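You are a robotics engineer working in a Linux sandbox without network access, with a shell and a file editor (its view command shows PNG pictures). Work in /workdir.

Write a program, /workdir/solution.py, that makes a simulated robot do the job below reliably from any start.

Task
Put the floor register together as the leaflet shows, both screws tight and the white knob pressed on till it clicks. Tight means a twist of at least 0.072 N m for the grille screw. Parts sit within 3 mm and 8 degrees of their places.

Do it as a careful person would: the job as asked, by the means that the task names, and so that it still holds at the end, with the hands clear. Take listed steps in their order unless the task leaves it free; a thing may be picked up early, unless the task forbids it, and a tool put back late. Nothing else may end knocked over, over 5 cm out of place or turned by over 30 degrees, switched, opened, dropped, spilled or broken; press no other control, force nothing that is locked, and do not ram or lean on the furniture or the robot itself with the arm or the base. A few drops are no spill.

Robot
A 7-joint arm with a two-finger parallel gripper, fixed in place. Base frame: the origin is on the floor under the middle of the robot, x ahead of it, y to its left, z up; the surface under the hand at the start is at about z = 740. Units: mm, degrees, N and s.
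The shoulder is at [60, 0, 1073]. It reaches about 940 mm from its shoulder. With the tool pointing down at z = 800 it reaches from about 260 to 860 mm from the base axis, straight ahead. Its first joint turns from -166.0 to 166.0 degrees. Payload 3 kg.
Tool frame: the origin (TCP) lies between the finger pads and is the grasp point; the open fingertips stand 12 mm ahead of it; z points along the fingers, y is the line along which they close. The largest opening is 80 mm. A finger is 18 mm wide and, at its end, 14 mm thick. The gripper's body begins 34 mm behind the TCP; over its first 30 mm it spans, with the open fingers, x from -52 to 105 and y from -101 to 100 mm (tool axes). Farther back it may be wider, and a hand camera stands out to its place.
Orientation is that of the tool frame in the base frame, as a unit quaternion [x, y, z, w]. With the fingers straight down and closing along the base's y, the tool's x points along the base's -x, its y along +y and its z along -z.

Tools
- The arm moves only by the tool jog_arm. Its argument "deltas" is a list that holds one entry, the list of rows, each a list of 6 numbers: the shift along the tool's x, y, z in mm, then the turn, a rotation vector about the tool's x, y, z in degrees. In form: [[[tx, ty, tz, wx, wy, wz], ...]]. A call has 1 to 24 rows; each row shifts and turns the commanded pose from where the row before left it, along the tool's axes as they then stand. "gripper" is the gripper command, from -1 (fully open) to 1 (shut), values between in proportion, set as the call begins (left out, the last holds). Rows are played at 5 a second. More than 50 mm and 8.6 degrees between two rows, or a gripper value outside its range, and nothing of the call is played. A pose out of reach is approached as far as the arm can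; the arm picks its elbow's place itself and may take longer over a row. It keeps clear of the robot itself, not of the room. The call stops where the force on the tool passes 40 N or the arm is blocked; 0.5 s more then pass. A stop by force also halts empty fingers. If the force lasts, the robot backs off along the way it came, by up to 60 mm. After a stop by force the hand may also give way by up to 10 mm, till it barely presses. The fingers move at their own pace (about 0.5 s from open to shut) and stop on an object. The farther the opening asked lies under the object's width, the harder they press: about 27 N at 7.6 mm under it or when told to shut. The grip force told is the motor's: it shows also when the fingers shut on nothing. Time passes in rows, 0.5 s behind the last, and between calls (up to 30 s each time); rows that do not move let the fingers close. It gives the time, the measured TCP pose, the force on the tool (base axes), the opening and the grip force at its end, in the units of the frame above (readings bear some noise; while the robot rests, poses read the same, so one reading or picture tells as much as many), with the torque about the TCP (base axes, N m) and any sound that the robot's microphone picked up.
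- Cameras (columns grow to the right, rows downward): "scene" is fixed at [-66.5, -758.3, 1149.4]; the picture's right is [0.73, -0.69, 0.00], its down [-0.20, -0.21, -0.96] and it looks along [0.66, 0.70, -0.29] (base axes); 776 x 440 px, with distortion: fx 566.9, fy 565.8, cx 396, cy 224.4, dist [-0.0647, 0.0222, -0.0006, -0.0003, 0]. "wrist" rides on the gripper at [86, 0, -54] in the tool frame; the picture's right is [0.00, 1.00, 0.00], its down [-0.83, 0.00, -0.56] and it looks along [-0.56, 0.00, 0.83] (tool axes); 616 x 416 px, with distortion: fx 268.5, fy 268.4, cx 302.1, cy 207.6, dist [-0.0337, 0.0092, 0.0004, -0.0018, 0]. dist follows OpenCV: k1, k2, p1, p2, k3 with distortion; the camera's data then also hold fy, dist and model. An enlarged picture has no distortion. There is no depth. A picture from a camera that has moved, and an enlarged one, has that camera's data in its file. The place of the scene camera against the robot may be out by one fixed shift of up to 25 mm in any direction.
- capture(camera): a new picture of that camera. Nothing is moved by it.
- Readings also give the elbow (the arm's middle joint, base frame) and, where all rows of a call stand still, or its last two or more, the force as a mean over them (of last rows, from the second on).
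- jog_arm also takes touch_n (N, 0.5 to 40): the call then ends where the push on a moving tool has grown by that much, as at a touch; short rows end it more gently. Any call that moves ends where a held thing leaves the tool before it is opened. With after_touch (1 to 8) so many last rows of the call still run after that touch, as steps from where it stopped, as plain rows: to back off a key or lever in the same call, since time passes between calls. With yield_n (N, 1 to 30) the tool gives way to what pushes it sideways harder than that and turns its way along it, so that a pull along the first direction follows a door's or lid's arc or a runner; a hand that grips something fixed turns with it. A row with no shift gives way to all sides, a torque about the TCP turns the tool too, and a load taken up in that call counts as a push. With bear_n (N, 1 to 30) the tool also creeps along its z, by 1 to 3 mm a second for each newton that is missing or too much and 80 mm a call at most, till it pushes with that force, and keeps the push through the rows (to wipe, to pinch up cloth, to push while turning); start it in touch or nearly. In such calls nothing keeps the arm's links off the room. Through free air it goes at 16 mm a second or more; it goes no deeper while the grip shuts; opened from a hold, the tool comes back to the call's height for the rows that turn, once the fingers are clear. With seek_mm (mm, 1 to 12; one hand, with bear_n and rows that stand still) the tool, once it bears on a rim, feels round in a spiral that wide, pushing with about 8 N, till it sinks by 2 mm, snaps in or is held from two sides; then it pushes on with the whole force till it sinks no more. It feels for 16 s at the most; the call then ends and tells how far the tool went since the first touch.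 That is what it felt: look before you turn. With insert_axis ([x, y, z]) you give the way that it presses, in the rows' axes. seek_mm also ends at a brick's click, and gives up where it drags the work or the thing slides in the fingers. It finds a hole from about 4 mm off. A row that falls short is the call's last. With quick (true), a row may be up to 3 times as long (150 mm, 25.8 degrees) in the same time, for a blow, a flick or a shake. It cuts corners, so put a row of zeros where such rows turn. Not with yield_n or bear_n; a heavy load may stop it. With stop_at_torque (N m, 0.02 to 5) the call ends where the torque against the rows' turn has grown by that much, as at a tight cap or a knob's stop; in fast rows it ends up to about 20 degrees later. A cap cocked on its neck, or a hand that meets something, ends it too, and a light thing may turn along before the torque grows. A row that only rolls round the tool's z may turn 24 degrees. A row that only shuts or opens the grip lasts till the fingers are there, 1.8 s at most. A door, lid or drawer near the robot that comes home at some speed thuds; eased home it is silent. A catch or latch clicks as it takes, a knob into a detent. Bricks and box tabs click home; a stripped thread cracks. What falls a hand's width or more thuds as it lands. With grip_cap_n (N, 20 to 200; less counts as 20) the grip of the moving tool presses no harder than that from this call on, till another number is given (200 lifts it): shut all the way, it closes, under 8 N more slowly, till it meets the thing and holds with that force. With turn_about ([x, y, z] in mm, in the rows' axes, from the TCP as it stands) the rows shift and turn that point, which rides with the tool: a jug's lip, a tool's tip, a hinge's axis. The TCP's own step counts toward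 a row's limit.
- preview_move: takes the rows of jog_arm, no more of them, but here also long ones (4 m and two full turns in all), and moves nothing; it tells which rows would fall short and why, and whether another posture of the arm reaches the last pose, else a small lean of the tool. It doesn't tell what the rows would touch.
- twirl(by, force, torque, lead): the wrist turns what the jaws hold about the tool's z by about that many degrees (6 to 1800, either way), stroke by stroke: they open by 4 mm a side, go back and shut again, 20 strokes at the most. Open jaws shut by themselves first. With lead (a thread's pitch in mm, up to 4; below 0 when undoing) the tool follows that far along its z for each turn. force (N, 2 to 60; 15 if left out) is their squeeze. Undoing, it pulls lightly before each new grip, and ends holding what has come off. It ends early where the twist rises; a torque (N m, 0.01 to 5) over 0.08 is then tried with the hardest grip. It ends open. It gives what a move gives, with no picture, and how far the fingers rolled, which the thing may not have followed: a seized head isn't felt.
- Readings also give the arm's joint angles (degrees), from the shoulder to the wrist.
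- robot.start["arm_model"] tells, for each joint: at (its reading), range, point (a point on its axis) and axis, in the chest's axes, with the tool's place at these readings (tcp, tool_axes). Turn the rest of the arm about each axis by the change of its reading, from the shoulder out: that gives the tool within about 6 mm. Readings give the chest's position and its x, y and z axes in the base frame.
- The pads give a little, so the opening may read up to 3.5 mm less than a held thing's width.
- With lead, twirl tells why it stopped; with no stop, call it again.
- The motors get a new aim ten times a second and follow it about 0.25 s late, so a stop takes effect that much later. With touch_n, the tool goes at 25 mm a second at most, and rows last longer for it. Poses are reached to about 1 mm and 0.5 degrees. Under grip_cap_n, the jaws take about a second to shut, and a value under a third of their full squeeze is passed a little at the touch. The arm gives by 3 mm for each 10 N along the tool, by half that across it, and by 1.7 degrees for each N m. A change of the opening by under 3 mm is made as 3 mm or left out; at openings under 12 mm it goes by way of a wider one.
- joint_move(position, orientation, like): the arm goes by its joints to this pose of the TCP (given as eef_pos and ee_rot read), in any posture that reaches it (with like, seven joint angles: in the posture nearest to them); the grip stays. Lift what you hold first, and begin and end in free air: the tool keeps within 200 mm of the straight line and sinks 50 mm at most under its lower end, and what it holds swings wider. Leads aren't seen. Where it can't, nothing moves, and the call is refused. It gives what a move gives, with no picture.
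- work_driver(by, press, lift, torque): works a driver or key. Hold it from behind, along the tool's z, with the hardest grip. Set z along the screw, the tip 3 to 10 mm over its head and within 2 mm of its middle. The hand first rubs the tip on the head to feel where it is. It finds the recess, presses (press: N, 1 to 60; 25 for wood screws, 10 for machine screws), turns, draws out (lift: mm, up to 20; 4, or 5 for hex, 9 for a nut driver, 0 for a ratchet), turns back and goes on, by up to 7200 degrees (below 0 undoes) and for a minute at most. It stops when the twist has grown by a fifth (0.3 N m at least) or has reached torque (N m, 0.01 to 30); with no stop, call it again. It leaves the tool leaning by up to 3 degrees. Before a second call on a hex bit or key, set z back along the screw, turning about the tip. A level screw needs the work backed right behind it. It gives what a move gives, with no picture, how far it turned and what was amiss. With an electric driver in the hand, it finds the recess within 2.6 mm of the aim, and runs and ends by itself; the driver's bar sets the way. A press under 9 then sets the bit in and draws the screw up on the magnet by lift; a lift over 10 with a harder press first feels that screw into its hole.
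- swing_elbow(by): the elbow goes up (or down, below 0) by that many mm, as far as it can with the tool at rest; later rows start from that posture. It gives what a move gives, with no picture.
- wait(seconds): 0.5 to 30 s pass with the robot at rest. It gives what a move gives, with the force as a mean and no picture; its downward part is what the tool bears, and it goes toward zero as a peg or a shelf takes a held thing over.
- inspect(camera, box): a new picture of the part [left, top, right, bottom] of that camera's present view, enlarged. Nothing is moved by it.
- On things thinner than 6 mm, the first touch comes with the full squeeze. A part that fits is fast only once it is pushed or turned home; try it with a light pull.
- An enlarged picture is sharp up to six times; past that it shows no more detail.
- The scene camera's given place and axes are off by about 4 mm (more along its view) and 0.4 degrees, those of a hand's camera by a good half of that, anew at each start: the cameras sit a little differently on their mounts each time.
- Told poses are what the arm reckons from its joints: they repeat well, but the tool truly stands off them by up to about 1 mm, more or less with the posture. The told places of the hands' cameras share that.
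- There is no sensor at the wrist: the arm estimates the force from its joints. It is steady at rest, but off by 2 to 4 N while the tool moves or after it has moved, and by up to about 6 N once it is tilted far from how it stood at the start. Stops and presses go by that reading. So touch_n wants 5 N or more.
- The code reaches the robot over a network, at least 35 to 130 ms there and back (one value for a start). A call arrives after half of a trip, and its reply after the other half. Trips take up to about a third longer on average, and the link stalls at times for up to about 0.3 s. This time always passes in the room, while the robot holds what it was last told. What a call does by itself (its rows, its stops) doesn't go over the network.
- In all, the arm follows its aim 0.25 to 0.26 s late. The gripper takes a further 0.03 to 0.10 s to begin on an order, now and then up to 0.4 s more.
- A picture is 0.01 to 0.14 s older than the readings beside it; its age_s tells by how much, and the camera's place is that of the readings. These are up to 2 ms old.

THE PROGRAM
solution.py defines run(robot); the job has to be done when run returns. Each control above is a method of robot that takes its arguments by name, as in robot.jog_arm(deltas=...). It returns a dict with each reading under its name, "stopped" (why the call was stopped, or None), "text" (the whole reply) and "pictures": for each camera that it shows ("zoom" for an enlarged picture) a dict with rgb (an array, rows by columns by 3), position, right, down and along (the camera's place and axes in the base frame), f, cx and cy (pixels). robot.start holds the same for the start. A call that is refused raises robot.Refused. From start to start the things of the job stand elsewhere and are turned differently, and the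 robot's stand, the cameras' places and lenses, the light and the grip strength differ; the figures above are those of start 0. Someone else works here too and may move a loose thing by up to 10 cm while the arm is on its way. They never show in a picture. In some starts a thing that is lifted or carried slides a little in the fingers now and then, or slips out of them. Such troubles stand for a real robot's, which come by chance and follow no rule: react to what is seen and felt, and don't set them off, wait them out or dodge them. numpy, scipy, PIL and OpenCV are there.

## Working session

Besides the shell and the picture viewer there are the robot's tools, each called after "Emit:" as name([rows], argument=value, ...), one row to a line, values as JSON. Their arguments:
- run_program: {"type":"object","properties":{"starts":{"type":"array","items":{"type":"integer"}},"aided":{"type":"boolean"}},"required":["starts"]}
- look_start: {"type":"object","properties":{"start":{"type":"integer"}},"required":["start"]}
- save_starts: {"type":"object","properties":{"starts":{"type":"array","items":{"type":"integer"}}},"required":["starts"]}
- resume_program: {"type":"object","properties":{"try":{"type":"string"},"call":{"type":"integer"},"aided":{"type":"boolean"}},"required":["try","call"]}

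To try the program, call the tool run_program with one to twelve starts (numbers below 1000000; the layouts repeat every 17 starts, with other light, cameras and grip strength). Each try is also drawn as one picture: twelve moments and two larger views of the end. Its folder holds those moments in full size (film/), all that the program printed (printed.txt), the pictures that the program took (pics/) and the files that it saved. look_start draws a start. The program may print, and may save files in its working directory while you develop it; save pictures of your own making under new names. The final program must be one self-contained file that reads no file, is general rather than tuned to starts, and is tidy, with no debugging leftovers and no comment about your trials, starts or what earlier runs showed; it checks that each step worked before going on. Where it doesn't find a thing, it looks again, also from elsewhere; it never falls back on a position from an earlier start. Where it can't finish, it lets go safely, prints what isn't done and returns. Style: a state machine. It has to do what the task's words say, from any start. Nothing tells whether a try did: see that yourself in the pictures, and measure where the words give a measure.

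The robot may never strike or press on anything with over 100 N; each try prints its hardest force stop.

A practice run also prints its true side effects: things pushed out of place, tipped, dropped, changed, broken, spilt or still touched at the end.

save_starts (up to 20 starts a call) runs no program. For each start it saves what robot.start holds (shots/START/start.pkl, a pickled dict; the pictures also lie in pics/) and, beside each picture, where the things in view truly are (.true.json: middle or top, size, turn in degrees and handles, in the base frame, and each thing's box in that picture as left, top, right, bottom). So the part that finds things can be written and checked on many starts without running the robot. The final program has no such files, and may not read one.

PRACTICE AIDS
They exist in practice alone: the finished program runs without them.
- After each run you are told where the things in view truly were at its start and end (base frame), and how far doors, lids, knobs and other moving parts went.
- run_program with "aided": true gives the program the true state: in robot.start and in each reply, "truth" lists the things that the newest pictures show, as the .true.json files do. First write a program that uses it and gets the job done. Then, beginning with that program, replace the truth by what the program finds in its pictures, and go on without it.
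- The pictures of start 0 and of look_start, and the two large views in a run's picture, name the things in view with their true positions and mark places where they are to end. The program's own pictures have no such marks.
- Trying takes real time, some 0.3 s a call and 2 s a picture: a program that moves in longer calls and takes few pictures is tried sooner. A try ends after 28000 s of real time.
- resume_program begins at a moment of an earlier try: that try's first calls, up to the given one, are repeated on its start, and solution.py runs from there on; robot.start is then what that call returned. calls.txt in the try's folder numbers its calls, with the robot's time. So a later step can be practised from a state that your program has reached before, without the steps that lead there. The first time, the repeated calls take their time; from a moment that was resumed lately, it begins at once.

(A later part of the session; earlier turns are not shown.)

```bash
cd /workdir && cat dev/p6_screws.py; cat dev/lg.sh dev/ev.sh dev/fits.py
```

```text
    # -- loose screws

    def find_screws(self, count):
        sought, bench = SOUGHT["screw"], self.bench
        for again in (False, True):
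            for x, y in self.lookouts(again) if len(bench.all("screw")) < count else ():
                tiles = [self.snap(bench.at(x, y + along), 230) for along in (-140, 70)]
                hiders = [solid for thing in bench.things for solid in thing.solids(3)[:2]
                          if thing.kind in ("frame", "leaflet", "driver", "louver", "screw", "head")]
                plan = Plan(tiles, nudged(bench.pose, [np.clip(x, -340, 330), -15, sought.level, 0, 0, 0]),
                            (220, 250), 1, hiders)
                for pose, _ in plan.search(sought.mark, sought.yaws, 5, sought.apart, 3, sought.least):
                    screw = self.locate_screw(apply(pose, [6.5, 0, sought.level]))
                    if screw is not None and all(
                            thing.distance(screw[None, :3, 3]) > 2 for thing in bench.all("screw")):
                        bench.add("screw", screw)
                    if len(bench.all("screw")) >= count:
                        return

    @staticmethod
    def screw_grip(point, level, yaw, tilt, aside):
        """The hand with its fingertips down on this level, beside the point."""
        rot = hand_down(yaw, tilt)
        hand = make_pose(point - rot @ [aside, 0, 8.5], rot)
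        return raised(hand, level - apply(hand, fingertips(0)[0])[:, 2].min())

    def plan_shift(self, screw):
        """(cost, grip, opening, aside): any grip on a screw, best across its head."""
        axis, offers, corners = screw.pose[:3, 0], [], apply(screw.pose, SCREW.corners)
        level = self.bench.level_under(corners[corners[:, 2].argmax()] - 1.5 * UP)
        for yaw in np.r_[heading(axis) + np.arange(0, 360, 15), yaw_of(self.frame) + np.arange(0, 360, 90)]:
            along = abs(hand_down(yaw)[:, 1] @ axis)
            point = screw.place + 8 * min(1, 1.5 * along) * axis
            if point[2] < level + 1:
                point = corners[corners[:, 2] > corners[:, 2].max() - 3.5].mean(0)
            awkward = 8 * along if along < 0.3 else 3 if along > 0.97 else 6
            for tilt, aside in itertools.product((0, 12, -12, 24, -24), (0, 5, -5, 9, -9)):
                cost = (awkward + abs(tilt) / (2 if tilt * aside < 0 else 8) + abs(aside) / 3
                        + 8 * (hand_down(yaw, tilt)[:, 2] @ axis) ** 8 + self.chance.uniform(0, 1.5))
                offers.append((cost, self.screw_grip(point, level, yaw, tilt, aside), 18 + 12 * along, aside))
        return self.cheapest(offers, [screw], 1.5, spare=6)

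    def shift_screw(self, screw, plan):
        """Lays a screw where it can be taken for its hole."""
        _, grip, width, aside = plan
        self.travel(raised(grip, 45), width)
        self.pinch(screw, grip, (2, 22), aside)
        if self.arm.width < 12:
            self.centre_hold()
        self.arm.rise(20, step=5)
        self.put_down(self.screw_bed())

    def screw_bed(self):
        """A pose for the held screw, lying free on the table with room for the leaning hand."""
        hold, offers = self.held.pose, []
        tilt = min((0, -20, 15, -40), key=lambda t: abs((hand_down(0, t) @ hold[:3, 0])[2] + 0.15) + abs(t) / 150)
        points = np.r_[apply(hold, SCREW.corners), fingertips(0)[0]]
        for spot in self.free_spots():
            shade = max(0, 110 - min(thing.distance(spot[None]) for thing in self.bench.things
                                     if thing.kind in ("frame", "leaflet")))
            for yaw in heading(spot) + np.arange(-90, 181, 45):
                rot = hand_down(yaw, tilt)
                hand = make_pose(spot - rot @ hold[:3, 3], rot)
                hand = raised(hand, TABLE - apply(hand, points)[:, 2].min())
                cost = np.linalg.norm(spot - self.arm.pose[:3, 3]) / 60 + 6 * self.arm.strain(hand) + shade / 8
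                if cost < 14 and self.bench.room(hand, 30, spare=12) > 10:
                    offers.append((cost, self.leaning_grip(hand @ hold, -30), 18, hand @ hold))
        plan = self.cheapest(offers, least_room=10, spare=12)
        if plan is None:
            raise Trouble("no free place for the screw")
        return plan[3]

    def leaning_grip(self, screw_pose, tilt):
        """A grip on a lying screw's head that lets its shank stand out beyond the fingertips."""
        return self.screw_grip(screw_pose[:3, 3], TABLE, yaw_of(screw_pose) + 180, tilt, tilt / 12)

    def clear_screws(self):
        """Moves aside any screw that would ride on the grille or be roofed over by it."""
        self.find_screws(len(self.empty_holes))
        grille, frame = self.need("grille")[0], self.bench.all("frame")[0]
        for screw in self.bench.all("screw"):
            top = apply(screw.pose, SCREW.corners)[:, 2].max()
            riding = grille.distance(screw.place[None]) < 12 and top > TABLE + 12
            plan = (riding or frame.distance(screw.place[None]) < 45) and self.plan_shift(screw)
            if plan:
                return self.shift_screw(screw, plan)
            if riding:
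                self.bench.forget(screw)
                self.make_stray(grille)
                return self.take_stray
        return self.take_grille

    # -- grille

    def plan_grille(self, grille):
        offers = []
        for end, roll in itertools.product((0, 180), (0, 3, -3, 6, -6, 9, -9, 13, -13)):
            hold = make_pose([0, 0, 16], hand_down(end, 0, roll))
            strain = min(self.arm.strain(self.grille_seat(way) @ hold) for way in (0, 180))
            offers.append((abs(roll) / 2 + 6 * strain ** 2, grille.pose @ hold, 34, hold))
        return self.cheapest(offers, [grille])

    def take_grille(self):
        grille = self.need("grille")[0]
        side = heading(grille.place) + wrap(yaw_of(grille.pose) + 90 - heading(grille.place), 180)
        picture = self.view(apply(grille.pose, GRILLE.middle), 260, side, 85, span=195, width=60)
        self.refit(grille, GRILLE_RIM, [picture], (8, 8, 1.5, 0, 0, 8))
        plan = self.plan_grille(grille)
        if plan is None:
            raise self.lose(grille, "the grille does not lie handy")
        _, grasp, width, hold = plan
        self.travel(raised(grasp, 60), width)
        self.refit(grille, GRILLE, [self.camera.take()], (2, 2, 1, 0, 0, 0.5), 4, 0.4)
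        self.take_hold(grille, grille.pose @ hold, (18, 25))
        self.centre_hold((0, 0, 9))
        self.arm.rise(30, step=3)
        return self.seat_grille

    def grille_seat(self, way):
        return nudged(self.frame, [0, 0, GRILLE_LEVEL, 0, 0, way])

    def seat_grille(self):
        arm = self.arm
        seat = min(map(self.grille_seat, (0, 180)), key=lambda seat: arm.strain(self.hand_for(seat)))
        self.travel(self.hand_for(raised(seat, 45)))
        for x, y in ((0, 0), (0, 1), (0, -1), (1.5, 0), (-1.5, 0)):
            arm.go(self.hand_for(raised(seat, 28)), step=8)
            self.check_hold(GRILLE, self.camera.take(), (3, 0.7, 3, 4, 4, 1), 8, 0.28)
            arm.settle(self.hand_for(nudged(seat, [x, y, 10, 0, 0, 0])), (0.6, 0.5, 1.5))
            arm.feel(-14 * UP, 10)
            if (arm.pose @ self.held.pose)[2, 3] < seat[2, 3] + 1.8:
                break
        else:
            raise Trouble("the grille does not go down into the frame")
        self.let_go(34, 60)
        self.note_fitted("grille", self.grille_seat(0))

    def check_grille(self):
        grille, seat = self.bench.all("grille")[0], self.grille_seat(0)
        for elevation in (88, 70):
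            picture = self.view(apply(seat, GRILLE.middle), 300, yaw_of(self.bench.pose) + 90, elevation, 195, 60)
            fit = fit_shape(GRILLE_RIM, [picture], seat, (3, 3, 1, 0, 0, 2), 5, slack=0.8)
            miss = offset(seat, fit.pose)
            if fit.score > 0.5 and np.abs(miss).max() < 3:
                self.grille = grille.pose = nudged(seat, miss * [1, 1, 0, 0, 0, 1])
                return self.take_screw
        self.done.remove("grille")
        raise self.lose(grille, "the grille does not sit on the frame")

    # -- screws into their holes

    def hole(self, x, height=0.0):
        return apply(self.grille, [x, 0, PLATE - GRILLE_LEVEL + height])

    def proud(self, x):
        """How far the head in this hole has yet to go down."""
        return self.loose_heads[x][2] - self.hole(x, HEAD_HEIGHT)[2]

    def take_screw(self):
        arm, bench = self.arm, self.bench
        self.find_screws(1)
        if not bench.all("screw"):
            self.stray = Thing("screw", make_pose(self.hole(self.empty_holes[-1])))
            raise Trouble("no screw in sight")
        screw = bench.all("screw")[-1]
        pose = self.locate_screw(apply(screw.pose, [6.5, 0, 0]))
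        if pose is None:
            raise self.lose(screw, "the screw is not where it was")
        screw.pose, plan = pose, None
        if pose[2, 3] < TABLE + 8 and abs(pose[2, 0] + 0.15) < 0.25:
            screw.pose = nudged(flat_pose(*pose[:2, 3], yaw_of(pose)), SCREW_LIE)
            plan = self.cheapest([(0.1 * (35 + tilt), self.leaning_grip(screw.pose, tilt), 18, tilt)
                                  for tilt in (-35, -28, -20)], [screw], 3, spare=6)
        if plan is None or arm.strain(plan[1]) > 0.85:
            plan = self.plan_shift(screw)
            if plan is None:
                self.make_stray(screw)
                return self.push_stray
            return self.shift_screw(screw, plan)
        _, grip, width, tilt = plan
        self.travel(raised(grip, 35), width=26)
        self.refit(screw, SCREW, [self.snap(screw.place, 26)], (4, 4, 0, 0, 0, 10), 4, 0.45)
        screw.pose = nudged(flat_pose(*screw.place[:2], yaw_of(screw.pose)), SCREW_LIE)
        arm.grip(width)
        self.pinch(screw, self.leaning_grip(screw.pose, tilt), (6, 10))
        self.centre_hold()
        arm.rise(20, step=5)
        return self.insert_screw

    def nearest(self, holes):
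        return min(holes, key=lambda x: np.linalg.norm(self.hole(x) - self.arm.pose[:3, 3]))

    def find_hole(self, x, picture):
        fit = best_fit(fit_shape(HOLE, [picture], make_pose(self.hole(x + along)), (3, 3, 0, 0, 0, 0), 3)
                       for along in (0, 2.5, -2.5))
        if fit.score < 0.6:
            raise Trouble("the screw's hole is not in sight")
        return fit.pose[:3, 3]

    def swing_screw(self, x, outward):
        """Brushes the shank against the grille's end until the screw hangs plumb."""
        arm, yaw = self.arm, heading(outward)
        rot = hand_down(yaw)
        start, low, end = (make_pose(self.hole(x, height) + away * outward - rot @ self.held.place, rot)
                           for away, height in ((36, 4.6), (20, 4.6), (HOLE_TO_END - 1.3, 14)))
        self.travel(shifted(start, 10 * outward + 22 * UP))
        arm.settle(start, (1, 1, 0.6), touch_n=12)
        arm.go(low, end, step=2, touch_n=18)
        self.swivelled(0)
        self.tip_is_at(self.find_hole(x, self.snap(self.hole(x), 18)) + HOLE_TO_END * outward, outward)
        arm.go(shifted(arm.aim, 2 * outward), shifted(arm.aim, 2 * outward + 14 * UP), step=4)

    def insert_screw(self):
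        arm, x = self.arm, self.nearest(self.empty_holes)
        outward = np.sign(x) * self.grille[:3, 0]
        self.swing_screw(x, outward)
        yaw, mouth, spread = heading(outward), self.hole(x), (2.5, 0.7, 0.3, 0, 8, 2)
        for along, aside in ((0.5, 0), (0.5, 0), (1.3, 0), (0.5, 0.9), (0.5, -0.9), (-0.6, 0)):
            arm.go(self.upright(mouth + 9 * UP, yaw), step=5)
            picture = self.snap(mouth + 8 * UP, 26)
            self.check_hold(SCREW, picture, spread, 4, 0.72, TIPS["screw"])
            mouth = self.find_hole(x, picture)
            arm.settle(self.upright(mouth + turn_z(yaw) @ [along, aside, 2.5], yaw), (0.4, 0.4, 1))
            touched = arm.feel(-17 * UP, 5, step=1)
            depth = mouth[2] - self.tip()[2]
            log("depth", depth, (self.tip() - mouth) @ turn_z(yaw))
            if 2.5 < depth < 9:
                arm.feel((depth - 12) * UP, 10, step=1)
                depth = mouth[2] - self.tip()[2]
                log("depth then", depth, (self.tip() - mouth) @ turn_z(yaw))
            if not touched:
                raise Trouble("the screw does not reach its thread")
            if depth > 9:
                break
            if depth < 2.5:
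                self.tip_is_at(mouth, UP)
                spread = (0.3, 0.7, 2.5, 0, 8, 2)
        else:
            raise Trouble("the screw does not go into its hole")
        self.let_go(18, 30)
        return self.note_screw(x, mouth + (HEAD_HEIGHT + THREAD_LENGTH) * UP)

    def note_screw(self, x, top):
        """A screw stands in this hole, the top of its head there."""
        self.stray = None
        self.empty_holes.remove(x)
        self.loose_heads[x] = top
        return self.run_in_screw

    def measure_head(self, place):
        """The top of the head of the screw that stands in the hole at this place, or None."""
        mouth = np.r_[place[:2], TABLE + PLATE]
        for aside in (0, 60):
            picture = self.view(mouth + 6 * UP, 130, heading(mouth) + aside, 45, span=26, width=30)
            fit = best_fit(fit_shape(CROWN, [picture], make_pose(mouth + height * UP, turn([0, 90, 0])),
                                     (3, 0.5, 0.5, 0, 0, 0), 3) for height in (2, 4.5, 7))
            if fit.score > 0.78:
                return fit.pose[:3, 3] + 2 * UP
        return None

    def twirl_screw(self, top, turns):
        """Twirls the head whose top is there, with the fingertips just clear of the grille."""
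        arm = self.arm
        hand = make_pose([*top[:2], TABLE + PLATE + TIP_REACH], hand_down(heading(top) + 45))
        self.travel(raised(hand, 30), width=24)
        arm.settle(raised(hand, 14), (0.5, 0.5, 1))
        arm.feel(-17 * UP, 6)
        if arm.pose[2, 3] < hand[2, 3] + 2.5:
            arm.rise(2.5)
            left = 360 * turns
            while left > 150:
                before = arm.reply["time_s"]
                arm.do("twirl", by=min(left, 1800), force=15)
                left -= arm.reply.get("fingers rolled", left)
                if arm.reply["time_s"] < before + 50 or arm.reply["stopped"]:
                    break
            arm.grip(24)
        arm.rise(30)
        arm.unwind()

    def run_in_screw(self):
        """Turns the screw in with the fingers until its head is about down."""
        x = max(self.loose_heads, key=self.proud)
        for _ in range(3):
            if self.proud(x) > 2.4:
                self.twirl_screw(self.loose_heads[x], (self.proud(x) - 1.2) / THREAD_PITCH)
                top = self.measure_head(self.loose_heads[x])
                if top is None:
                    self.empty_holes.append(x)
                    self.stray = Thing("screw", make_pose(self.loose_heads.pop(x)))
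                    raise Trouble("the screw is not seen in its hole")
                self.loose_heads[x] = top
        self.bench.add("head", make_pose(self.hole(x)))

#!/bin/bash
# lg.sh run[:start] [pattern]
r=${1%%:*}; s=''; [[ $1 == *:* ]] && s=start${1##*:}
d=$(ls -d /workdir/runs/$(printf %03d $r)_${s:-*} | head -1)
grep -v "find d\|find_leaflet d\|fit_at d\|PRINT" $d/log.txt | cut -c1-${W:-200} | sed 's/  */ /g; s/\[ /[/g; s/the force on the tool changed by as much as was asked; the commanded pose now lies on the row.s line, as far along as the tool got/touch/' | grep "${2:-.}"
#!/bin/bash
# events of a batch
for d in /workdir/runs/$(printf %03d $1)_start${2:-*}; do s=${d##*start}; echo "== $s"; W=300 /workdir/dev/lg.sh $1:$s | grep "left the tool\|passed its limit\|thud\|STEP\|TROUBLE\|Traceback\|Error" | awk '/STEP/{st=$4;next} /PRINT/{next} /TROUBLE.*arm stopped/{next} {print st, $0}' | sed 's/the commanded pose is now the measured one//; s/(the readings are from after the stop)//; s/jog_arm//; s/the force on the tool passed its limit at/LIMIT/; s/the held thing left the tool/LEFT/; s/stopped in//; s/ TROUBLE [a-z_]*//; s/  */ /g' | head -${N:-9} | cut -c1-${C:-140}; done
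import cv2,numpy as np,glob,sys
ims=[]
r,_,s=sys.argv[1].partition(':'); d=f'/workdir/runs/{int(r):03d}_'+(f'start{s}' if s else '*')
for n in sys.argv[2:]:
    im=cv2.imread(glob.glob(f'{d}/fit{int(n):03d}*')[0]); ims.append(im.copy()); cv2.putText(ims[-1],n,(5,20),0,.7,(255,0,255),2)
h=max(i.shape[0] for i in ims);w=max(i.shape[1] for i in ims); cols=min(len(ims),2 if w<1000 else 1)
M=np.zeros(((len(ims)+cols-1)//cols*h,cols*w,3),np.uint8)
for k,i in enumerate(ims): M[k//cols*h:k//cols*h+i.shape[0],k%cols*w:k%cols*w+i.shape[1]]=i
cv2.imwrite('/workdir/tmp/a.png',M)
```

```bash
cd /workdir && cat dev/p5_steps.py | sed -n 1,300p
```

```text
# ---------------------------------------------------------------- the job

SLOTS = [-126.0 + 42 * k for k in range(7)]
HOLES = [-163.0, 163.0]
LEDGE, BAR_LEVEL, GRILLE_LEVEL, PLATE, KNOB_LEVEL, STEM_TOP = 12.0, 19.0, 50.0, 61.0, 63.0, 72.0
HEAD_HEIGHT, KNOB_HEIGHT = 4.0, 18.0
HOLE_TO_END, STAND_FLOOR = 14.4, 5.0
# How far a thing may be raised, rolled and pitched, and still be taken in the usual way.
LEANS = {"grille": (3.5, 2.5, 1.2), "tie bar": (4, 11, 2.5), "knob": (5, 8, 5)}
THREAD_PITCH, THREAD_LENGTH = 0.8, 5.0
TIGHT = 0.15
MOST_SLANT = 4.0
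MOST_VISITS = 14


class Job(Hands):
    """A state machine: each step does one thing, checks it and names the next step.

    A step that names none leaves the choice to next_task.
    """

    def __init__(self, robot):
        super().__init__(robot)
        self.frame, self.grille = None, None
        self.fitted = {}
        self.suspect = None
        self.empty_holes = list(HOLES)
        self.loose_heads = {}
        self.driver_home = None
        self.done = set()

    def wanted(self):
        counts = {"grille": 1, "tie bar": 1, "driver": 1, "louver": len(self.empty_slots()),
                  "knob": 1, "block": 1}
        return {kind: 0 if kind in self.done else count for kind, count in counts.items()}

    def empty_slots(self):
        return [x for x in SLOTS if x not in self.fitted]

    def in_frame(self, x, z):
        return nudged(self.frame, [x, 0, z, 0, 0, 0])

    # -- the frame

    def find_frame(self):
        arm, camera = self.arm, self.camera
        arm.go(raised(arm.aim, max(0, 400 - arm.height)), gripper=-1.0)
        for azimuth in (0, 40, -40, 80, -80):
            area = flat_pose(*(turn_z(azimuth) @ [500, 0, 0])[:2], azimuth)
            arm.go(camera.vantage(area[:3, 3], 560, azimuth, 85))
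            picture = camera.take()
            plan = Plan([picture], raised(area, 50), (380, 600), 3)
            for pose, _ in plan.search(FRAME_WALLS, range(0, 180, 3), 14, 80, 3, 0.2):
                fit = fit_shape(FRAME, [picture], pose, FLAT, 12, slack=2)
                if fit.score > 0.55 and self.measure_frame(fit.pose, picture):
                    return self.look_round
        raise Trouble("the frame is not in sight")

    def measure_frame(self, pose, overview):
        arm, camera = self.arm, self.camera
        if pose[:2, 1] @ pose[:2, 3] < 0:
            pose = nudged(pose, [0, 0, 0, 0, 0, 180])
        wood = overview.project(apply(pose, skin(box(450, (-250, 100), 0), 15)))
        camera.tint = [float(np.median(sample(hue, wood[overview.shows(wood)])))
                       for hue in overview.hues()]
        above = camera.vantage(apply(pose, [0, 0, RIM_HEIGHT]), 300, yaw_of(pose) + 90, 88)
        for x, y, least in ((0, 0, 0.7), (-380, -150, 0.68), (380, -150, 0.65), (-300, -250, 0.6), (0, 0, 0.5)):
            if not self.calibrated:
                arm.go(shifted(above, pose[:3, :3] @ [x, y, 0]))
                self.calibrated = camera.calibrate(least)
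        if not self.calibrated:
            raise Trouble("the fingertips are not seen well enough to place the camera")
        arm.go(above)
        picture = self.close_up(FRAME, pose, 12)
        fit = fit_shape(FRAME_RIM, [picture], pose, (8, 8, 3, 0, 0, 8), 10, slack=0.8)
        if fit.score < 0.7:
            return False
        pose = raised(fit.pose, TABLE - fit.pose[2, 3])
        self.bench = Bench(pose)
        self.frame = max((pose, nudged(pose, [0, 0, 0, 0, 0, 180])),
                         key=lambda frame: self.post_glint(picture, frame))
        self.bench.add("frame", self.frame)
        return True

    @staticmethod
    def post_glint(picture, frame):
        """How bright the posts' tops are, were the frame to face this way."""
        tops = [[x - 17 + side + across, y, 27.5] for x in SLOTS for side in (-6.8, 6.8)
                for y in (-48.5, 48.5) for across in (-0.7, 0, 0.7)]
        return -sample(picture.tone("dark"), picture.project(apply(frame, tops))).mean()

    def look_round(self):
        self.survey()
        if any(len(self.bench.all(kind)) < count for kind, count in self.wanted().items()
               if kind != "block"):
            self.survey()
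        for bar in self.bench.all("tie bar"):
            self.note_stand(bar)

    # -- louvers

    def plan_louver(self, louver):
        """(cost, grasp, opening): a grip across the fork that also reaches an empty slot."""
        offers = []
        for side, tilt in itertools.product((0, 180), (0, -10, 8)):
            seated = make_pose([0, 0, 18], hand_down(side, tilt))
            strain = min(self.arm.strain(self.in_frame(x, LEDGE) @ seated) for x in self.empty_slots())
            for height, roll in ((18, 0), (23, 0), (23, 4), (23, -4), (23, 9), (23, -9)):
                hold = make_pose([0, 0, height], hand_down(side, tilt, roll))
                cost = abs(tilt) / 4 + abs(roll) / 2 + (height - 18) / 2 + 6 * strain ** 2
                if strain < 1:
                    offers.append((cost, louver.pose @ hold, 32))
        return self.cheapest(offers, [louver])

    def clear_slot(self):
        """A louver did not go in: another may have fallen into the frame there."""
        self.stray, self.suspect = self.suspect, None

    def take_louver(self):
        louvers = self.need("louver")
        plans = [(self.plan_louver(louver), louver) for louver in louvers]
        plans = [(plan, louver) for plan, louver in plans if plan]
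        if not plans:
            raise self.lose(self.chance.choice(louvers), "no louver lies handy")
        (_, grasp, _), louver = max(plans, key=lambda pair: self.arm.strain(
            self.in_frame(0, LEDGE) @ inverse(pair[1].pose) @ pair[0][1]) - 0.02 * pair[0][0])
        hold = inverse(louver.pose) @ grasp
        self.travel(raised(grasp, 65), width=32)
        self.refit(louver, LOUVER, [self.close_up(LOUVER, louver.pose, 12)])
        self.take_hold(louver, louver.pose @ hold, (9, 14))
        self.centre_hold()
        self.arm.rise(25)
        return self.seat_louver

    def refit_frame(self, picture, hiders):
        """The frame as this posture of the arm sees it; only its sides are seen well."""
        fit = fit_shape(FRAME_RIM, [picture], self.frame, (0, 2, 0.5, 0, 0.3, 0.2), 3, hiders, 0.6)
        return nudged(self.frame, offset(self.frame, fit.pose) * [0, 1, 0, 0, 0, 1] * (fit.score > 0.5))

    def seat_louver(self):
        arm = self.arm
        slot = min(self.empty_slots(), key=lambda x: arm.strain(self.hand_for(self.in_frame(x, LEDGE))))
        self.travel(self.hand_for(self.in_frame(slot, RIM_HEIGHT + 25)))
        for along, aside in ((0, 0), (0, 0), (1.5, 1), (-1.5, -1), (0, 2), (0, -2)):
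            arm.go(self.hand_for(self.in_frame(slot, RIM_HEIGHT + 7)), step=10)
            picture = self.camera.take(apply(self.in_frame(slot, RIM_HEIGHT), box(40, 66, (0, 15))))
            self.check_hold(ROD, picture, (3, 0.5, 3, 2, 0, 0.3), least=0.6)
            frame = self.refit_frame(picture, LOUVER.placed(arm.pose @ self.held.pose))
            seat = nudged(frame, [slot + along, aside, LEDGE, 0, 0, 0])
            arm.settle(self.hand_for(raised(seat, RIM_HEIGHT - LEDGE + 3)), (1.5, 0.4, 1.5))
            if not arm.feel(-(RIM_HEIGHT - LEDGE - 3) * UP, 10, step=3):
                arm.feel(-9 * UP)
            if (arm.pose @ self.held.pose)[2, 3] < seat[2, 3] + 1.8:
                break
        else:
            self.suspect = Thing("louver", self.in_frame(slot, LEDGE))
            raise Trouble("the louver does not go down into its notches")
        self.let_go(26, 60)
        if not self.louver_seated(slot, self.close_up(LOUVER, seat, 10)):
            raise Trouble("the louver is not seen in its notches")
        self.suspect = None
        self.note_fitted("louver", self.in_frame(slot, LEDGE))

    def louver_seated(self, slot, picture):
        """Whether the picture, or else a nearer one, shows a louver in this slot's notches."""
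        seat = self.in_frame(slot, LEDGE)

        def shown(picture):
            fit = fit_shape(LOUVER, [picture], seat, (4, 1, 0, 0, 0, 4), 5, UPPER_WALLS.placed(self.frame))
            miss = offset(seat, fit.pose)
            return fit.score > 0.35 and fit.count > 30 and abs(miss[0]) < 3.5 and abs(miss[5]) < 3

        return shown(picture) or shown(self.view(seat[:3, 3], 200, None, 88, 80, 60))

    def unseated_louver(self):
        """A slot whose louver is not seen in its notches, or None."""
        picture = self.view(self.in_frame(0, LEDGE)[:3, 3], 290, yaw_of(self.bench.pose) + 90, 88, 175, 80)
        return next((slot for slot in SLOTS if not self.louver_seated(slot, picture)), None)

    def check_louvers(self):
        slot = self.unseated_louver()
        if slot is not None:
            self.bench.forget(self.fitted[slot])
            self.stray = Thing("louver", self.fitted.pop(slot).pose)
            raise Trouble("a louver does not lie in its notches")
        return self.take_bar

    # -- tie bar

    def note_stand(self, bar):
        """A bar that is off the table sits in its stand."""
        if bar.place[2] > TABLE + 2.5:
            self.bench.forget(*self.bench.all("stand"))
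            self.bench.add("stand", raised(bar.pose, TABLE - bar.place[2]))

    def plan_bar(self, bar):
        offers = []
        for end, tilt in itertools.product((0, 180), (0, -10)):
            hold = make_pose([0, 0, 37], hand_down(end, tilt))
            strain = min(self.arm.strain(self.bar_seat(way) @ hold) for way in (0, 180))
            offers.append((abs(tilt) / 4 + 6 * strain ** 2, bar.pose @ hold, 26, hold))
        return self.cheapest(offers, [bar])

    def take_bar(self):
        bar = self.need("tie bar")[0]
        facing = heading(bar.place)
        side = facing + wrap(yaw_of(bar.pose) + 90 - facing, 180)
        picture = self.view(apply(bar.pose, BAR.middle), 250, side, 55, span=160)
        self.refit(bar, BAR, [picture], (8, 8, 0, 3, 0, 8), least=0.45)
        plan = self.plan_bar(bar)
        if plan is None:
            raise self.lose(bar, "the tie bar does not stand handy")
        _, grasp, width, hold = plan
        self.travel(raised(grasp, 60), width)
        picture = self.camera.take(apply(bar.pose, box(100, 25, (0, 54))))
        self.refit(bar, BAR, [picture], (0, 3, 0, 3, 0, 2), 4, 0.45)
        bar.pose = flat_pose(*bar.place[:2], yaw_of(bar.pose), bar.place[2])
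        self.note_stand(bar)
        self.take_hold(bar, bar.pose @ hold, (1.5, 6))
        self.centre_hold((0, 0, 37))
        self.arm.rise(25, step=4)
        return self.seat_bar

    def bar_seat(self, way, lean=0.0):
        return self.in_frame(0, BAR_LEVEL) @ make_pose([0, 0, 0], turn_z(way) @ turn([lean, 0, 0]))

    def by_tab_edges(self):
        return self.held.kind == "tie bar" and abs(self.held.pose[1, 0]) > 0.8

    def plan_seating(self, hold):
        """(cost, hand, opening, seat) for a tie bar so held; it may lean a little to spare the hand."""
        seats = [(abs(lean), self.bar_seat(way, lean)) for way in (0, 180) for lean in (0, 3, -3, 6, -6)]
        return self.cheapest([(cost, seat @ inverse(hold), 24, seat) for cost, seat in seats], [self.stray], 3)

    def lower_bar(self, seat, along, aside):
        """Lowers the bar so far off its seat; tells how high over the seat it stopped."""
        arm = self.arm
        arm.go(self.hand_for(raised(seat, 24)), step=8)
        if not self.by_tab_edges():
            picture = self.camera.take()
            fit = fit_shape(BAR, [picture], arm.pose @ self.held.pose, (0, 0.5, 0, 0.3, 0, 1), 2)
            if fit.score > 0.5:
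                self.held.pose = inverse(arm.pose) @ fit.pose
            seat = self.refit_frame(picture, []) @ inverse(self.frame) @ seat
        seat = nudged(seat, [along, aside, 0, 0, 0, 0])
        arm.settle(self.hand_for(raised(seat, 19)), (0.6, 0.5, 1.5), touch_n=12)
        gap = 19
        for _ in range(2):
            if gap > 15:
                arm.feel(-(gap + 3) * UP, 10)
                gap = (arm.pose @ self.held.pose)[2, 3] - seat[2, 3]
        return gap

    def seat_bar(self):
        """A bar that stops high is on the forks and is tried aside; one on the pins, along."""
        plan = self.plan_seating(self.held.pose)
        if plan is None:
            raise Trouble("no room to set the tie bar on the pins")
        seat = plan[3]
        self.travel(self.hand_for(raised(seat, 60)))
        if self.by_tab_edges():
            self.check_hold(BAR, self.camera.take(), (0.5, 0, 2.5, 0, 1, 0), 4, 0.35)
        alongs, asides = [-3, 3, -1.5, 1.5], [-2.2, 2.2, -1.2, 1.2]
        along, aside, gaps = 0, 0, {}
        while True:
            gap = gaps[along, aside] = self.lower_bar(seat, along, aside)
            if gap > 9 and asides:
                aside = asides.pop()
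            elif 3 < gap <= 9 and alongs:
                along = alongs.pop()
            else:
                break
        # The bar may have slid in the fingers; then its seat is where it went deepest.
        if gap > 3 and self.lower_bar(seat, *min(gaps, key=lambda at: gaps[at] + abs(at[0]) / 2)) > 9:
            raise Trouble("the tie bar does not go down onto the pins")
        self.let_go(24, 60)
        self.note_fitted("tie bar", self.bar_seat(0))

    def bar_seated(self):
        seat = self.bar_seat(0)
        for aside, elevation in ((90, 50), (110, 60)):
            picture = self.view(apply(seat, BAR.middle), 230, yaw_of(self.bench.pose) + aside, elevation, 160)
            fit = fit_shape(BAR_BACK, [picture], seat, (4, 0.8, 4, 0, 2, 0.5), 5)
            miss = offset(seat, fit.pose)
            if fit.score > 0.4 and abs(miss[0]) < 3 and abs(miss[2]) < 3.5 and abs(miss[4]) < 1.6:
                return True
        return False

    def check_bar(self):
        if not self.bar_seated():
            self.done.remove("tie bar")
            raise self.lose(self.bench.all("tie bar")[0], "the tie bar does not sit on the pins")
        return self.clear_screws
```

```bash
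cd /workdir && W=170 dev/lg.sh 60:211 | awk '/take_driver/{f=1} f' | head -90
```

```text
[716 1501s] STEP take_driver
[719 1506s] fit#140 DRIVER_CAPS refit d [-0.49 -1.26 -0. -0. -0. -0.19] score 0.88 n 101 at [624.61 131.95 756.17] -49.1
[723 1516s] jog_arm {'touch_n': 10} -> stopped in row 11: the force on the tool changed by as much as was asked; the commanded pose now lies on the row's line, as far
[723 1516s] feel [-0. -0. -57.] True h 33.7 aim [0. 0. 0.] F [-3.1, -0.4, 2.6]
[723 1516s] TROUBLE take_driver something is in the way of the driver
[725 1520s] STEP find_stray
[743 1550s] fit#141 DRIVER_CAPS fit_long[0.84, -0.08] d [-1.3 1.55 -4.24 2.25 -0.4 -0.76] score 0.84 n 320 at [625.17 132.22 755.08] -48.9
[743 1550s] fit#142 DRIVER_CAPS fit_long[0.85, 0.85, 0.84, 0.83, 0.83] d [-3.02 -0.02 -0.26 -1.08 -0.26 0.01] score 0.85 n 319 at [625.17 132.22 754.82] -48.9
[743 1550s] SEARCH driver [298.02 -110.42 16.17] -> (array([298.22, -109.84, 14.82]), 'x', array([1. , -0.07, -0.03]), 'z', array([0.03, -0.02, 1. ])) []
[743 1550s] STEP take_driver
[746 1555s] fit#143 DRIVER_CAPS refit d [-0.11 -0.45 0. 0. -0. -0.14] score 0.89 n 101 at [624.76 132.01 756.2 ] -49.0
[750 1566s] jog_arm {'touch_n': 10} -> stopped in row 11: the force on the tool changed by as much as was asked; the commanded pose now lies on the row's line, as far
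[750 1566s] feel [-0. -0. -57.] True h 33.6 aim [0. 0. 0.] F [-2.2, 0.0, 0.2]
[750 1566s] TROUBLE take_driver something is in the way of the driver
[752 1570s] STEP find_stray
[770 1600s] fit#144 DRIVER_CAPS fit_long[0.87, -0.05] d [-1.51 1.99 -5.47 -2.73 -0.83 -1.43] score 0.87 n 320 at [624.97 131.96 755.12] -48.8
[770 1600s] fit#145 DRIVER_CAPS fit_long[0.88, 0.87, 0.87, 0.86, 0.86] d [0.01 -0. -0.15 -0.17 -0.06 0.01] score 0.88 n 316 at [624.96 131.96 754.97] -48.8
[770 1600s] SEARCH driver [298.08 -110.27 16.2 ] -> (array([298.26, -110.16, 14.97]), 'x', array([1. , -0.07, -0.03]), 'z', array([0.03, 0.05, 1. ])) []
[770 1600s] STEP take_driver
[773 1606s] fit#146 DRIVER_CAPS refit d [-0.07 -0.02 0. 0. -0. -0.24] score 0.89 n 101 at [624.91 132. 756.2 ] -49.1
[777 1616s] jog_arm {'touch_n': 10} -> stopped in row 11: the force on the tool changed by as much as was asked; the commanded pose now lies on the row's line, as far
[777 1616s] feel [-0. -0. -57.] True h 33.6 aim [0. 0. 0.] F [-2.9, -1.7, 2.5]
[777 1616s] TROUBLE take_driver something is in the way of the driver
[779 1620s] STEP find_stray
[797 1650s] fit#147 DRIVER_CAPS fit_long[0.83, -0.07] d [-1.52 1.79 -4.97 -0.7 -0.74 -0.96] score 0.83 n 317 at [625.08 132.1 754.63] -48.9
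[797 1650s] SEARCH driver [298.19 -110.18 16.2 ] -> (array([298.24, -109.98, 14.63]), 'x', array([1. , -0.07, -0.02]), 'z', array([0.02, 0.01, 1. ])) []
[797 1650s] STEP take_stray
[800 1657s] feel [-0. -0. -36.] False h 31.2 aim [-0.31 -0.34 -0.31] F [-2.5, 0.0, 2.2]
[801 1658s] settle 1 miss [-0.31 -0.34 -0.31 -0.09 -0.21 -0.06] aim [-0.31 -0.34 -0.31] j [24. 37. -12. 116. 15. 29. 50.]
[802 1659s] jog_arm {'touch_n': 6} -> stopped in row 4: the force on the tool changed by as much as was asked; the commanded pose now lies on the row's line, as far a
[802 1659s] feel [-0. -0. -14.] True h 31.0 aim [0. 0. 0.] F [-2.1, -0.7, 0.6]
[802 1659s] TROUBLE take_stray something is in the way of the driver
[804 1663s] STEP find_stray
[823 1695s] fit#148 DRIVER_CAPS fit_long[0.85, -0.07] d [-2.16 2.07 -4.73 -3.52 -0.27 -1.84] score 0.85 n 319 at [625.01 132.03 755.5 ] -48.9
[823 1695s] fit#149 DRIVER_CAPS fit_long[0.85, 0.85, 0.84, 0.84, 0.84] d [-6.06 0.03 -0.18 -0.08 -0.08 -0.03] score 0.85 n 322 at [625.02 132.04 755.32] -48.9
[823 1695s] SEARCH driver [298.24 -109.98 16.2 ] -> (array([298.24, -110.06, 15.32]), 'x', array([1. , -0.07, -0.04]), 'z', array([0.04, 0.06, 1. ])) []
[823 1695s] STEP take_stray
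[826 1702s] feel [-0. -0. -36.] False h 30.2 aim [0.11 0.06 -1.49] F [-2.3, -1.1, 0.1]
[828 1704s] settle 2 miss [-0.19 -0.04 -0.18 -0.25 -0.24 -0.02] aim [-0.09 0.15 -1.33] j [14. 43. -9. 101. 34. 59. 31.]
[829 1707s] feel [-0. -0. -14.] False h 17.9 aim [0.43 0.45 -0.6 ] F [-1.9, -0.9, 1.0]
[830 1708s] grip 0 -> 32.8 39.9
[831 1710s] STEP lay_stray
[834 1722s] feel [-0. -0. -17.] False h 27.2 aim [0.41 0.29 -0.34] F [-2.1, -0.2, -0.5]
[835 1724s] jog_arm {'touch_n': 6} -> stopped in row 10: the force on the tool changed by as much as was asked; the commanded pose now lies on the row's line, as far 
[835 1724s] feel [-0. -0. -16.] True h 17.9 aim [0. 0. 0.] F [-0.9, -0.3, -0.1]
[836 1725s] grip 44.8 -> 44.8 0.1
[838 1728s] STEP find_stray
[860 1751s] fit#150 DRIVER_CAPS fit_long[1.0, 0.5] d [3.24 -0.6 -0.37 -4. 7.13 -4.15] score 1.00 n 320 at [635.77 99.43 757.34] 179.9
[860 1751s] SEARCH driver [329.92 -125.23 15.41] -> (array([328.88, -125.57, 17.34]), 'x', array([-0.71, -0.7 , -0.08]), 'z', array([-0.01, -0.11, 0.99])) []
[860 1751s] STEP take_driver
[863 1754s] fit#151 DRIVER_CAPS refit d [-0.74 -0.37 -0. 0. 0. 1.35] score 0.79 n 92 at [636.51 99.8 756.22] -178.8
[864 1755s] TROUBLE take_driver the arm did not reach its pose
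[870 1761s] STEP take_driver
[873 1763s] fit#152 DRIVER_CAPS refit d [0.01 -0.27 0. -0. -0. -0.15] score 0.77 n 91 at [636.5 100.07 756.22] -178.9
[874 1764s] TROUBLE take_driver the arm did not reach its pose
[880 1770s] STEP take_driver
[883 1772s] fit#153 DRIVER_CAPS refit d [-0.4 0.03 0. 0. 0. -0.08] score 0.78 n 91 at [636.9 100.05 756.24] -179.0
[884 1773s] TROUBLE take_driver the arm did not reach its pose
[890 1779s] STEP take_driver
[893 1782s] fit#154 DRIVER_CAPS refit d [0.69 0.08 0. 0. 0. -0.04] score 0.76 n 92 at [636.21 99.95 756.21] -179.0
[894 1783s] TROUBLE take_driver the arm did not reach its pose
[900 1789s] STEP take_driver
[903 1791s] fit#155 DRIVER_CAPS refit d [-0.17 -0.18 0. -0. -0. -0.16] score 0.76 n 92 at [636.37 100.13 756.22] -179.2
[904 1792s] TROUBLE take_driver the arm did not reach its pose
[911 1799s] STEP take_driver
[914 1801s] fit#156 DRIVER_CAPS refit d [-0.08 0.26 0. -0. 0. -0.06] score 0.82 n 93 at [636.45 99.88 756.22] -179.2
[915 1802s] TROUBLE take_driver the arm did not reach its pose
[918 1805s] STEP take_driver
[921 1807s] fit#157 DRIVER_CAPS refit d [-0.14 0.23 0. -0. 0. -0.01] score 0.86 n 91 at [636.6 99.65 756.23] -179.3
[922 1808s] TROUBLE take_driver the arm did not reach its pose
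[925 1811s] STEP take_driver
[928 1813s] fit#158 DRIVER_CAPS refit d [0.32 -0.09 0. 0. 0. -0.04] score 0.84 n 91 at [636.28 99.73 756.22] -179.3
[929 1814s] TROUBLE take_driver the arm did not reach its pose
[932 1817s] STEP take_driver
[935 1819s] fit#159 DRIVER_CAPS refit d [-0.09 -0.18 -0. 0. -0. -0. ] score 0.84 n 92 at [636.37 99.91 756.22] -179.3
[936 1820s] TROUBLE take_driver the arm did not reach its pose
[939 1823s] STEP take_driver
[942 1826s] fit#160 DRIVER_CAPS refit d [-0.26 0.2 0. 0. 0. -0.01] score 0.84 n 92 at [636.63 99.71 756.23] -179.3
[943 1827s] TROUBLE take_driver the arm did not reach its pose
[946 1830s] STEP take_driver
[949 1832s] fit#161 DRIVER_CAPS refit d [-0.04 -0.19 0. -0. -0. -0.02] score 0.80 n 90 at [636.67 99.91 756.23] -179.3
[950 1833s] TROUBLE take_driver the arm did not reach its pose
```

```bash
cd /workdir && cat dev/debug.py; sed -n '720,724p;863,871p;914,916p' runs/060_start211/calls.txt | cut -c1-400; grep "^\[86[3-9]\|^\[87[0-4]\|^\[91[45]" runs/060_start211/log.txt | cut -c1-300
```

```text
# ======== dev only
import io, os, pickle, base64, time, sys, traceback
np.set_printoptions(precision=2, suppress=True, linewidth=200)
DBG = dict(n=0, calls=0, t=0, truth={}, pics=0)
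INJECT = {}; WILD = 0
INJ = dict(held=None, left=None, rng=np.random.default_rng())
def inject(f, kw):
    job = DBG.get('job'); held = job and job.held
    if not held or not INJECT: return None
    if held is not INJ['held']:
        p, most, far = INJECT.get(held.kind, (0, 0, 0))
        INJ.update(held=held, left=INJ['rng'].uniform(15, far) if most > 0 and INJ['rng'].random() < p else None)
    if INJ['left'] is None or 'touch_n' in kw or 'gripper' in kw: return None
    rows = kw['deltas'][0]; run = np.cumsum(np.linalg.norm(np.array(rows)[:, :3], axis=1))
    if run[-1] < INJ['left']: INJ['left'] -= run[-1]; return None
    f(deltas=[rows[:int(np.argmax(run >= INJ['left'])) + 1]]); INJ['left'] = None
    g = INJ['rng']
    if g.random() < WILD:
        r = f(deltas=[[[0] * 6] * 2]); R = Rotation.from_quat(r['ee_rot']).as_matrix(); w = g.uniform(-1, 1, 3) * [45, 40, 0]
        f(deltas=[[[*(R.T @ UP * g.uniform(25, 40)), 0, 0, 0]] * 2 + [[0, 0, 0, *(w / 8)]] * 8]); DBG['calls'] += 2; log('WILD', w)
    p, most, far = INJECT[held.kind]; INJECT[held.kind] = (p, most - 1, far)
    f(deltas=[[[0] * 6] * 3], gripper=1 - (job.arm.width + 14) / 40); r = f(deltas=[[[0] * 6] * 3], gripper=1.0); DBG['calls'] += 2
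    return dict(r, stopped='the held thing left the tool (injected)')
class Spy:
    def __init__(s, r): s.r = r; s.start = r.start; s.Refused = r.Refused
    def __getattr__(s, name):
        f = getattr(s.r, name)
        def call(**kw):
            r = (inject(f, kw) if name == 'jog_arm' else None) or f(**kw); DBG['calls'] += 1; DBG['t'] = r.get('time_s', DBG['t'])
            if name in ('capture', 'inspect'): DBG['pics'] += 1
            if r.get('truth'): DBG['truth'] = r['truth']
            if r.get('stopped') or r.get('heard') or name in ('twirl', 'work_driver'):
                log('   ', name, {k: v for k, v in kw.items() if k != 'deltas'}, '->', r.get('stopped'), r.get('heard') or '', np.array(r['eef_pos']), 'F', np.array(r['ft_force']), 'w', r['grip_width'], r['text'].split('time_s')[0][:400] + ' ... ' + ' | '.join(l for l in r['text'].split('\n')[1:] if l.split(':')[0] not in ('eef_pos', 'ee_rot', 'ft_force', 'grip_width', 'elbow', 'chest position', 'chest axes')) if name != 'jog_arm' else '')
            return r
        return call
LOG = open('log.txt', 'w')
def log(*a):
    print(f"[{DBG['calls']} {DBG['t']:.0f}s]", *a, file=LOG, flush=True)
_print = print
def print(*a, **k):
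    if 'file' in k: return _print(*a, **k)
    _print(*a); log('PRINT', *a)
_fit = fit_shape
PENDING = {}
def report_fit(who, f, shape, pictures, guess, hiders):
    name = next((k for k, v in globals().items() if v is shape), '?')
    DBG['n'] += 1
    log(f"  fit#{DBG['n']} {name} {who} d", offset(guess, f.pose), f'score {f.score:.2f} n {f.count} at', f.pose[:3, 3], f'{yaw_of(f.pose):.1f}')
    if who not in ('find', 'find_leaflet', '<listcomp>'):
        ims = []
        for p in pictures:
            im = np.clip(np.exp(p.logs) - 6, 0, 255); im = (255 * (im / 255) ** 0.7).astype(np.uint8)[:, :, ::-1].copy()
            for tone, pts, px, n in shape.outline(p, f.pose, list(hiders)):
                for q in px: im[int(round(q[1])), int(round(q[0]))] = (0, 255, 0)
            ims.append(cv2.resize(im[::-1, ::-1], (616, 416)) if abs(im.shape[0] - 416) > 3 else np.pad(im[::-1, ::-1], ((0, 4), (0, 4), (0, 0)))[:416, :616])
        cv2.imwrite(f"fit{DBG['n']:03d}_{name}.jpg", np.hstack(ims), [1, 92])
def fit_shape(shape, pictures, guess, spread, reach, hiders=(), slack=0.4):
    f = _fit(shape, pictures, guess, spread, reach, hiders, slack); who = sys._getframe(1).f_code.co_name
    if who in QUIET: PENDING[id(f)] = (f, shape, pictures, guess, hiders)
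    else: report_fit(who, f, shape, pictures, guess, hiders)
    return f
_best = best_fit
def best_fit(fits):
    fits = list(fits); f = _best(fits)
    who = sys._getframe(1).f_code.co_name; hit = [v for v in PENDING.values() if v[0].pose is f.pose]
    if who == 'locate_knob' and PENDING: hit = [(f, KNOB_BODY, [v[2][0] for v in list(PENDING.values())[:3]], f.pose, ())]
    if hit: report_fit(who + str([round(float(g), 2) for g in sorted([g.score for g in fits], reverse=True)[:5]]), *hit[0])
    PENDING.clear(); return f
QUIET = ('<genexpr>', 'fit_at', 'locate_knob', 'fit_by_sight_lines')
_lk = Hands.locate_knob
def locate_knob(s, place):
    r = _lk(s, place); B = inverse(s.bench.pose); log('   locate_knob', apply(B, place), '->', None if r is None else (apply(B, r[:3, 3]), (B @ r)[:3, 2])); return r
Hands.locate_knob = locate_knob
_settle = Arm.settle
def settle(s, goal, *a, **k):
    c = DBG['calls']; _settle(s, goal, *a, **k); log('   settle', DBG['calls'] - c, 'miss', offset(s.pose, goal), 'aim', offset(s.pose, s.aim)[:3], 'j', np.array(s.reply['joint angles']).round())
Arm.settle = settle
_feel = Arm.feel
def feel(s, shift, *a, **k):
    r = _feel(s, shift, *a, **k); log('   feel', np.array(shift), r, 'h', round(s.height, 2), 'aim', offset(s.pose, s.aim)[:3], 'F', s.reply['ft_force']); return r
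Arm.feel = feel
_grip = Arm.grip
def grip(s, w):
    r = _grip(s, w); log('   grip', w, '->', r, s.reply['finger_force']); return r
Arm.grip = grip
_check = Hands.check_hold
def check_hold(s, *a, **k):
    _check(s, *a, **k); log('   held', s.held.kind, s.held.pose[:3, 3], 'x', s.held.pose[:3, 0] * 57.3, 'y', s.held.pose[:3, 1] * 57.3)
Hands.check_hold = check_hold
_loc = Job.locate_screw
def locate_screw(s, place):
    r = _loc(s, place); log('   locate', apply(inverse(s.bench.pose), place), '->', None if r is None else (apply(inverse(s.bench.pose), r[:3, 3]), r[:3, 0])); return r
Job.locate_screw = locate_screw
_search = Hands.search
def search(s, kind, place):
    r = _search(s, kind, place); B = inverse(s.bench.pose)
    log('SEARCH', kind, apply(B, place), '->', None if r is None else (apply(B, r[:3, 3]), 'x', (B @ r)[:3, 0], 'z', (B @ r)[:3, 2]),
        [(apply(B, t.get('centre', t.get('top'))), t.get('yaw')) for t in DBG['truth'] if kind in t['name'] and np.linalg.norm((np.array(t.get('centre', t.get('top'))) - (place if r is None else r[:3, 3]))[:2]) < 120]); return r
Hands.search = search
_survey = Hands.survey
def survey(s):
    _survey(s); log('SURVEY', [(t.kind, *apply(inverse(s.bench.pose), t.place)[:2].round().astype(int).tolist(), round(wrap(yaw_of(t.pose) - yaw_of(s.bench.pose)))) for t in s.bench.things[2:]])
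Hands.survey = survey
class Keep(pickle.Pickler):
    def persistent_id(s, o): return (id(o), o.kind, o.pose.tolist()) if isinstance(o, Thing) else None
class Unkeep(pickle.Unpickler):
    def persistent_load(s, p): return vars(s).setdefault('things', {}).setdefault(p[0], Thing(p[1], np.array(p[2])))
def snapshot(job, name):
    cam = {k: v for k, v in vars(job.camera).items() if k not in ('robot', 'arm')}
    cam['shot'] = {k: (v if k != 'rgb' else v.shape) for k, v in cam['shot'].items()}
    st = {k: v for k, v in vars(job).items() if k not in ('robot', 'arm', 'camera', 'bench')}
    bench = job.bench and (job.bench.pose, job.bench.things)
    with open(f"state{DBG['calls']}.pkl", 'wb') as f:
        Keep(f).dump(dict(step=name, cam=cam, st=st, bench=bench, aim=job.arm.aim, shoulder=job.arm.shoulder, calls=DBG['calls'], new=1))
def wrap_step(name):
    f = getattr(Job, name)
    def step(job):
        log('STEP', name); DBG['step'] = name; DBG['job'] = job; snapshot(job, name)
        try: return f(job)
        except Trouble as e: log('TROUBLE', name, e); raise
    step.__name__ = name; setattr(Job, name, step)
for _n in STEP_NAMES:
    if hasattr(Job, _n): wrap_step(_n)
_run = run
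def restore(robot, S):
    job = Job.__new__(Job); job.robot = robot
    job.arm = Arm.__new__(Arm); job.arm.robot = robot; job.arm.sounds = []; job.arm.caution = 1.0; job.arm.take(robot.start); job.arm.aim = S['aim']; job.arm.shoulder = S['shoulder']; job.arm.wrist_range = (-209, 119)
    job.camera = Camera.__new__(Camera); vars(job.camera).update(S['cam'], robot=robot, arm=job.arm); job.camera.shot['rgb'] = np.zeros(job.camera.shot['rgb'], np.uint8)
    vars(job).update(FRESH); vars(job).update(S['st'])
    job.bench = Bench(S['bench'][0]); job.bench.things = S['bench'][1]
    DBG['calls'] = S['calls']
    return job
def run(robot):
    robot = Spy(robot); t0 = time.time()
    try:
        if RESUME:
            S = Unkeep(io.BytesIO(base64.b64decode(RESUME))).load(); job = restore(robot, S)
            if 'experiment' in globals(): experiment(job)
            else: job.work(getattr(job, S['step'])); print('undone', job.undone())
        else: _run(robot)
    except Exception:
        log(traceback.format_exc()); _print(traceback.format_exc()[-900:])
    _print(f"calls {DBG['calls']} pics {DBG['pics']} sim {DBG['t']:.0f}s real {time.time() - t0:.0f}s cpu {time.process_time():.0f}s")
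_take = Camera.take
TAKES = []
def take(s, *a, **k):
    p = _take(s, *a, **k)
    TAKES.append(dict(call=DBG['calls'], pose=p.pose, tint=p.tint, hiders=p.hiders, hand=s.arm.pose, width=s.arm.width, mount=s.mount, who=sys._getframe(1).f_code.co_name, step=DBG.get('step')))
    pickle.dump(TAKES, open('takes.pkl', 'wb')); return p
Camera.take = take
720 1511.0 s jog_arm
721 1512.3 s jog_arm
722 1513.5 s jog_arm
723 1516.3 s jog_arm
724 1517.4 s wait
863 1753.7 s inspect
864 1754.7 s jog_arm
865 1755.8 s wait
866 1756.8 s jog_arm
867 1757.8 s wait
868 1758.8 s jog_arm
869 1759.8 s wait
870 1760.8 s jog_arm
871 1761.8 s jog_arm
914 1801.0 s inspect
915 1802.1 s jog_arm
916 1803.2 s wait
[863 1754s]   fit#151 DRIVER_CAPS refit d [-0.74 -0.37 -0.    0.    0.    1.35] score 0.79 n 92 at [636.51  99.8  756.22] -178.8
[864 1755s] TROUBLE take_driver the arm did not reach its pose
[864 1755s] PRINT take_driver: the arm did not reach its pose
[866 1757s] PRINT recover: the arm did not reach its pose
[868 1759s] PRINT recover: the arm did not reach its pose
[870 1761s] PRINT recover: the arm did not reach its pose
[870 1761s] STEP take_driver
[873 1763s]   fit#152 DRIVER_CAPS refit d [ 0.01 -0.27  0.   -0.   -0.   -0.15] score 0.77 n 91 at [636.5  100.07 756.22] -178.9
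[874 1764s] TROUBLE take_driver the arm did not reach its pose
[874 1764s] PRINT take_driver: the arm did not reach its pose
[914 1801s]   fit#156 DRIVER_CAPS refit d [-0.08  0.26  0.   -0.    0.   -0.06] score 0.82 n 93 at [636.45  99.88 756.22] -179.2
[915 1802s] TROUBLE take_driver the arm did not reach its pose
[915 1802s] PRINT take_driver: the arm did not reach its pose
```

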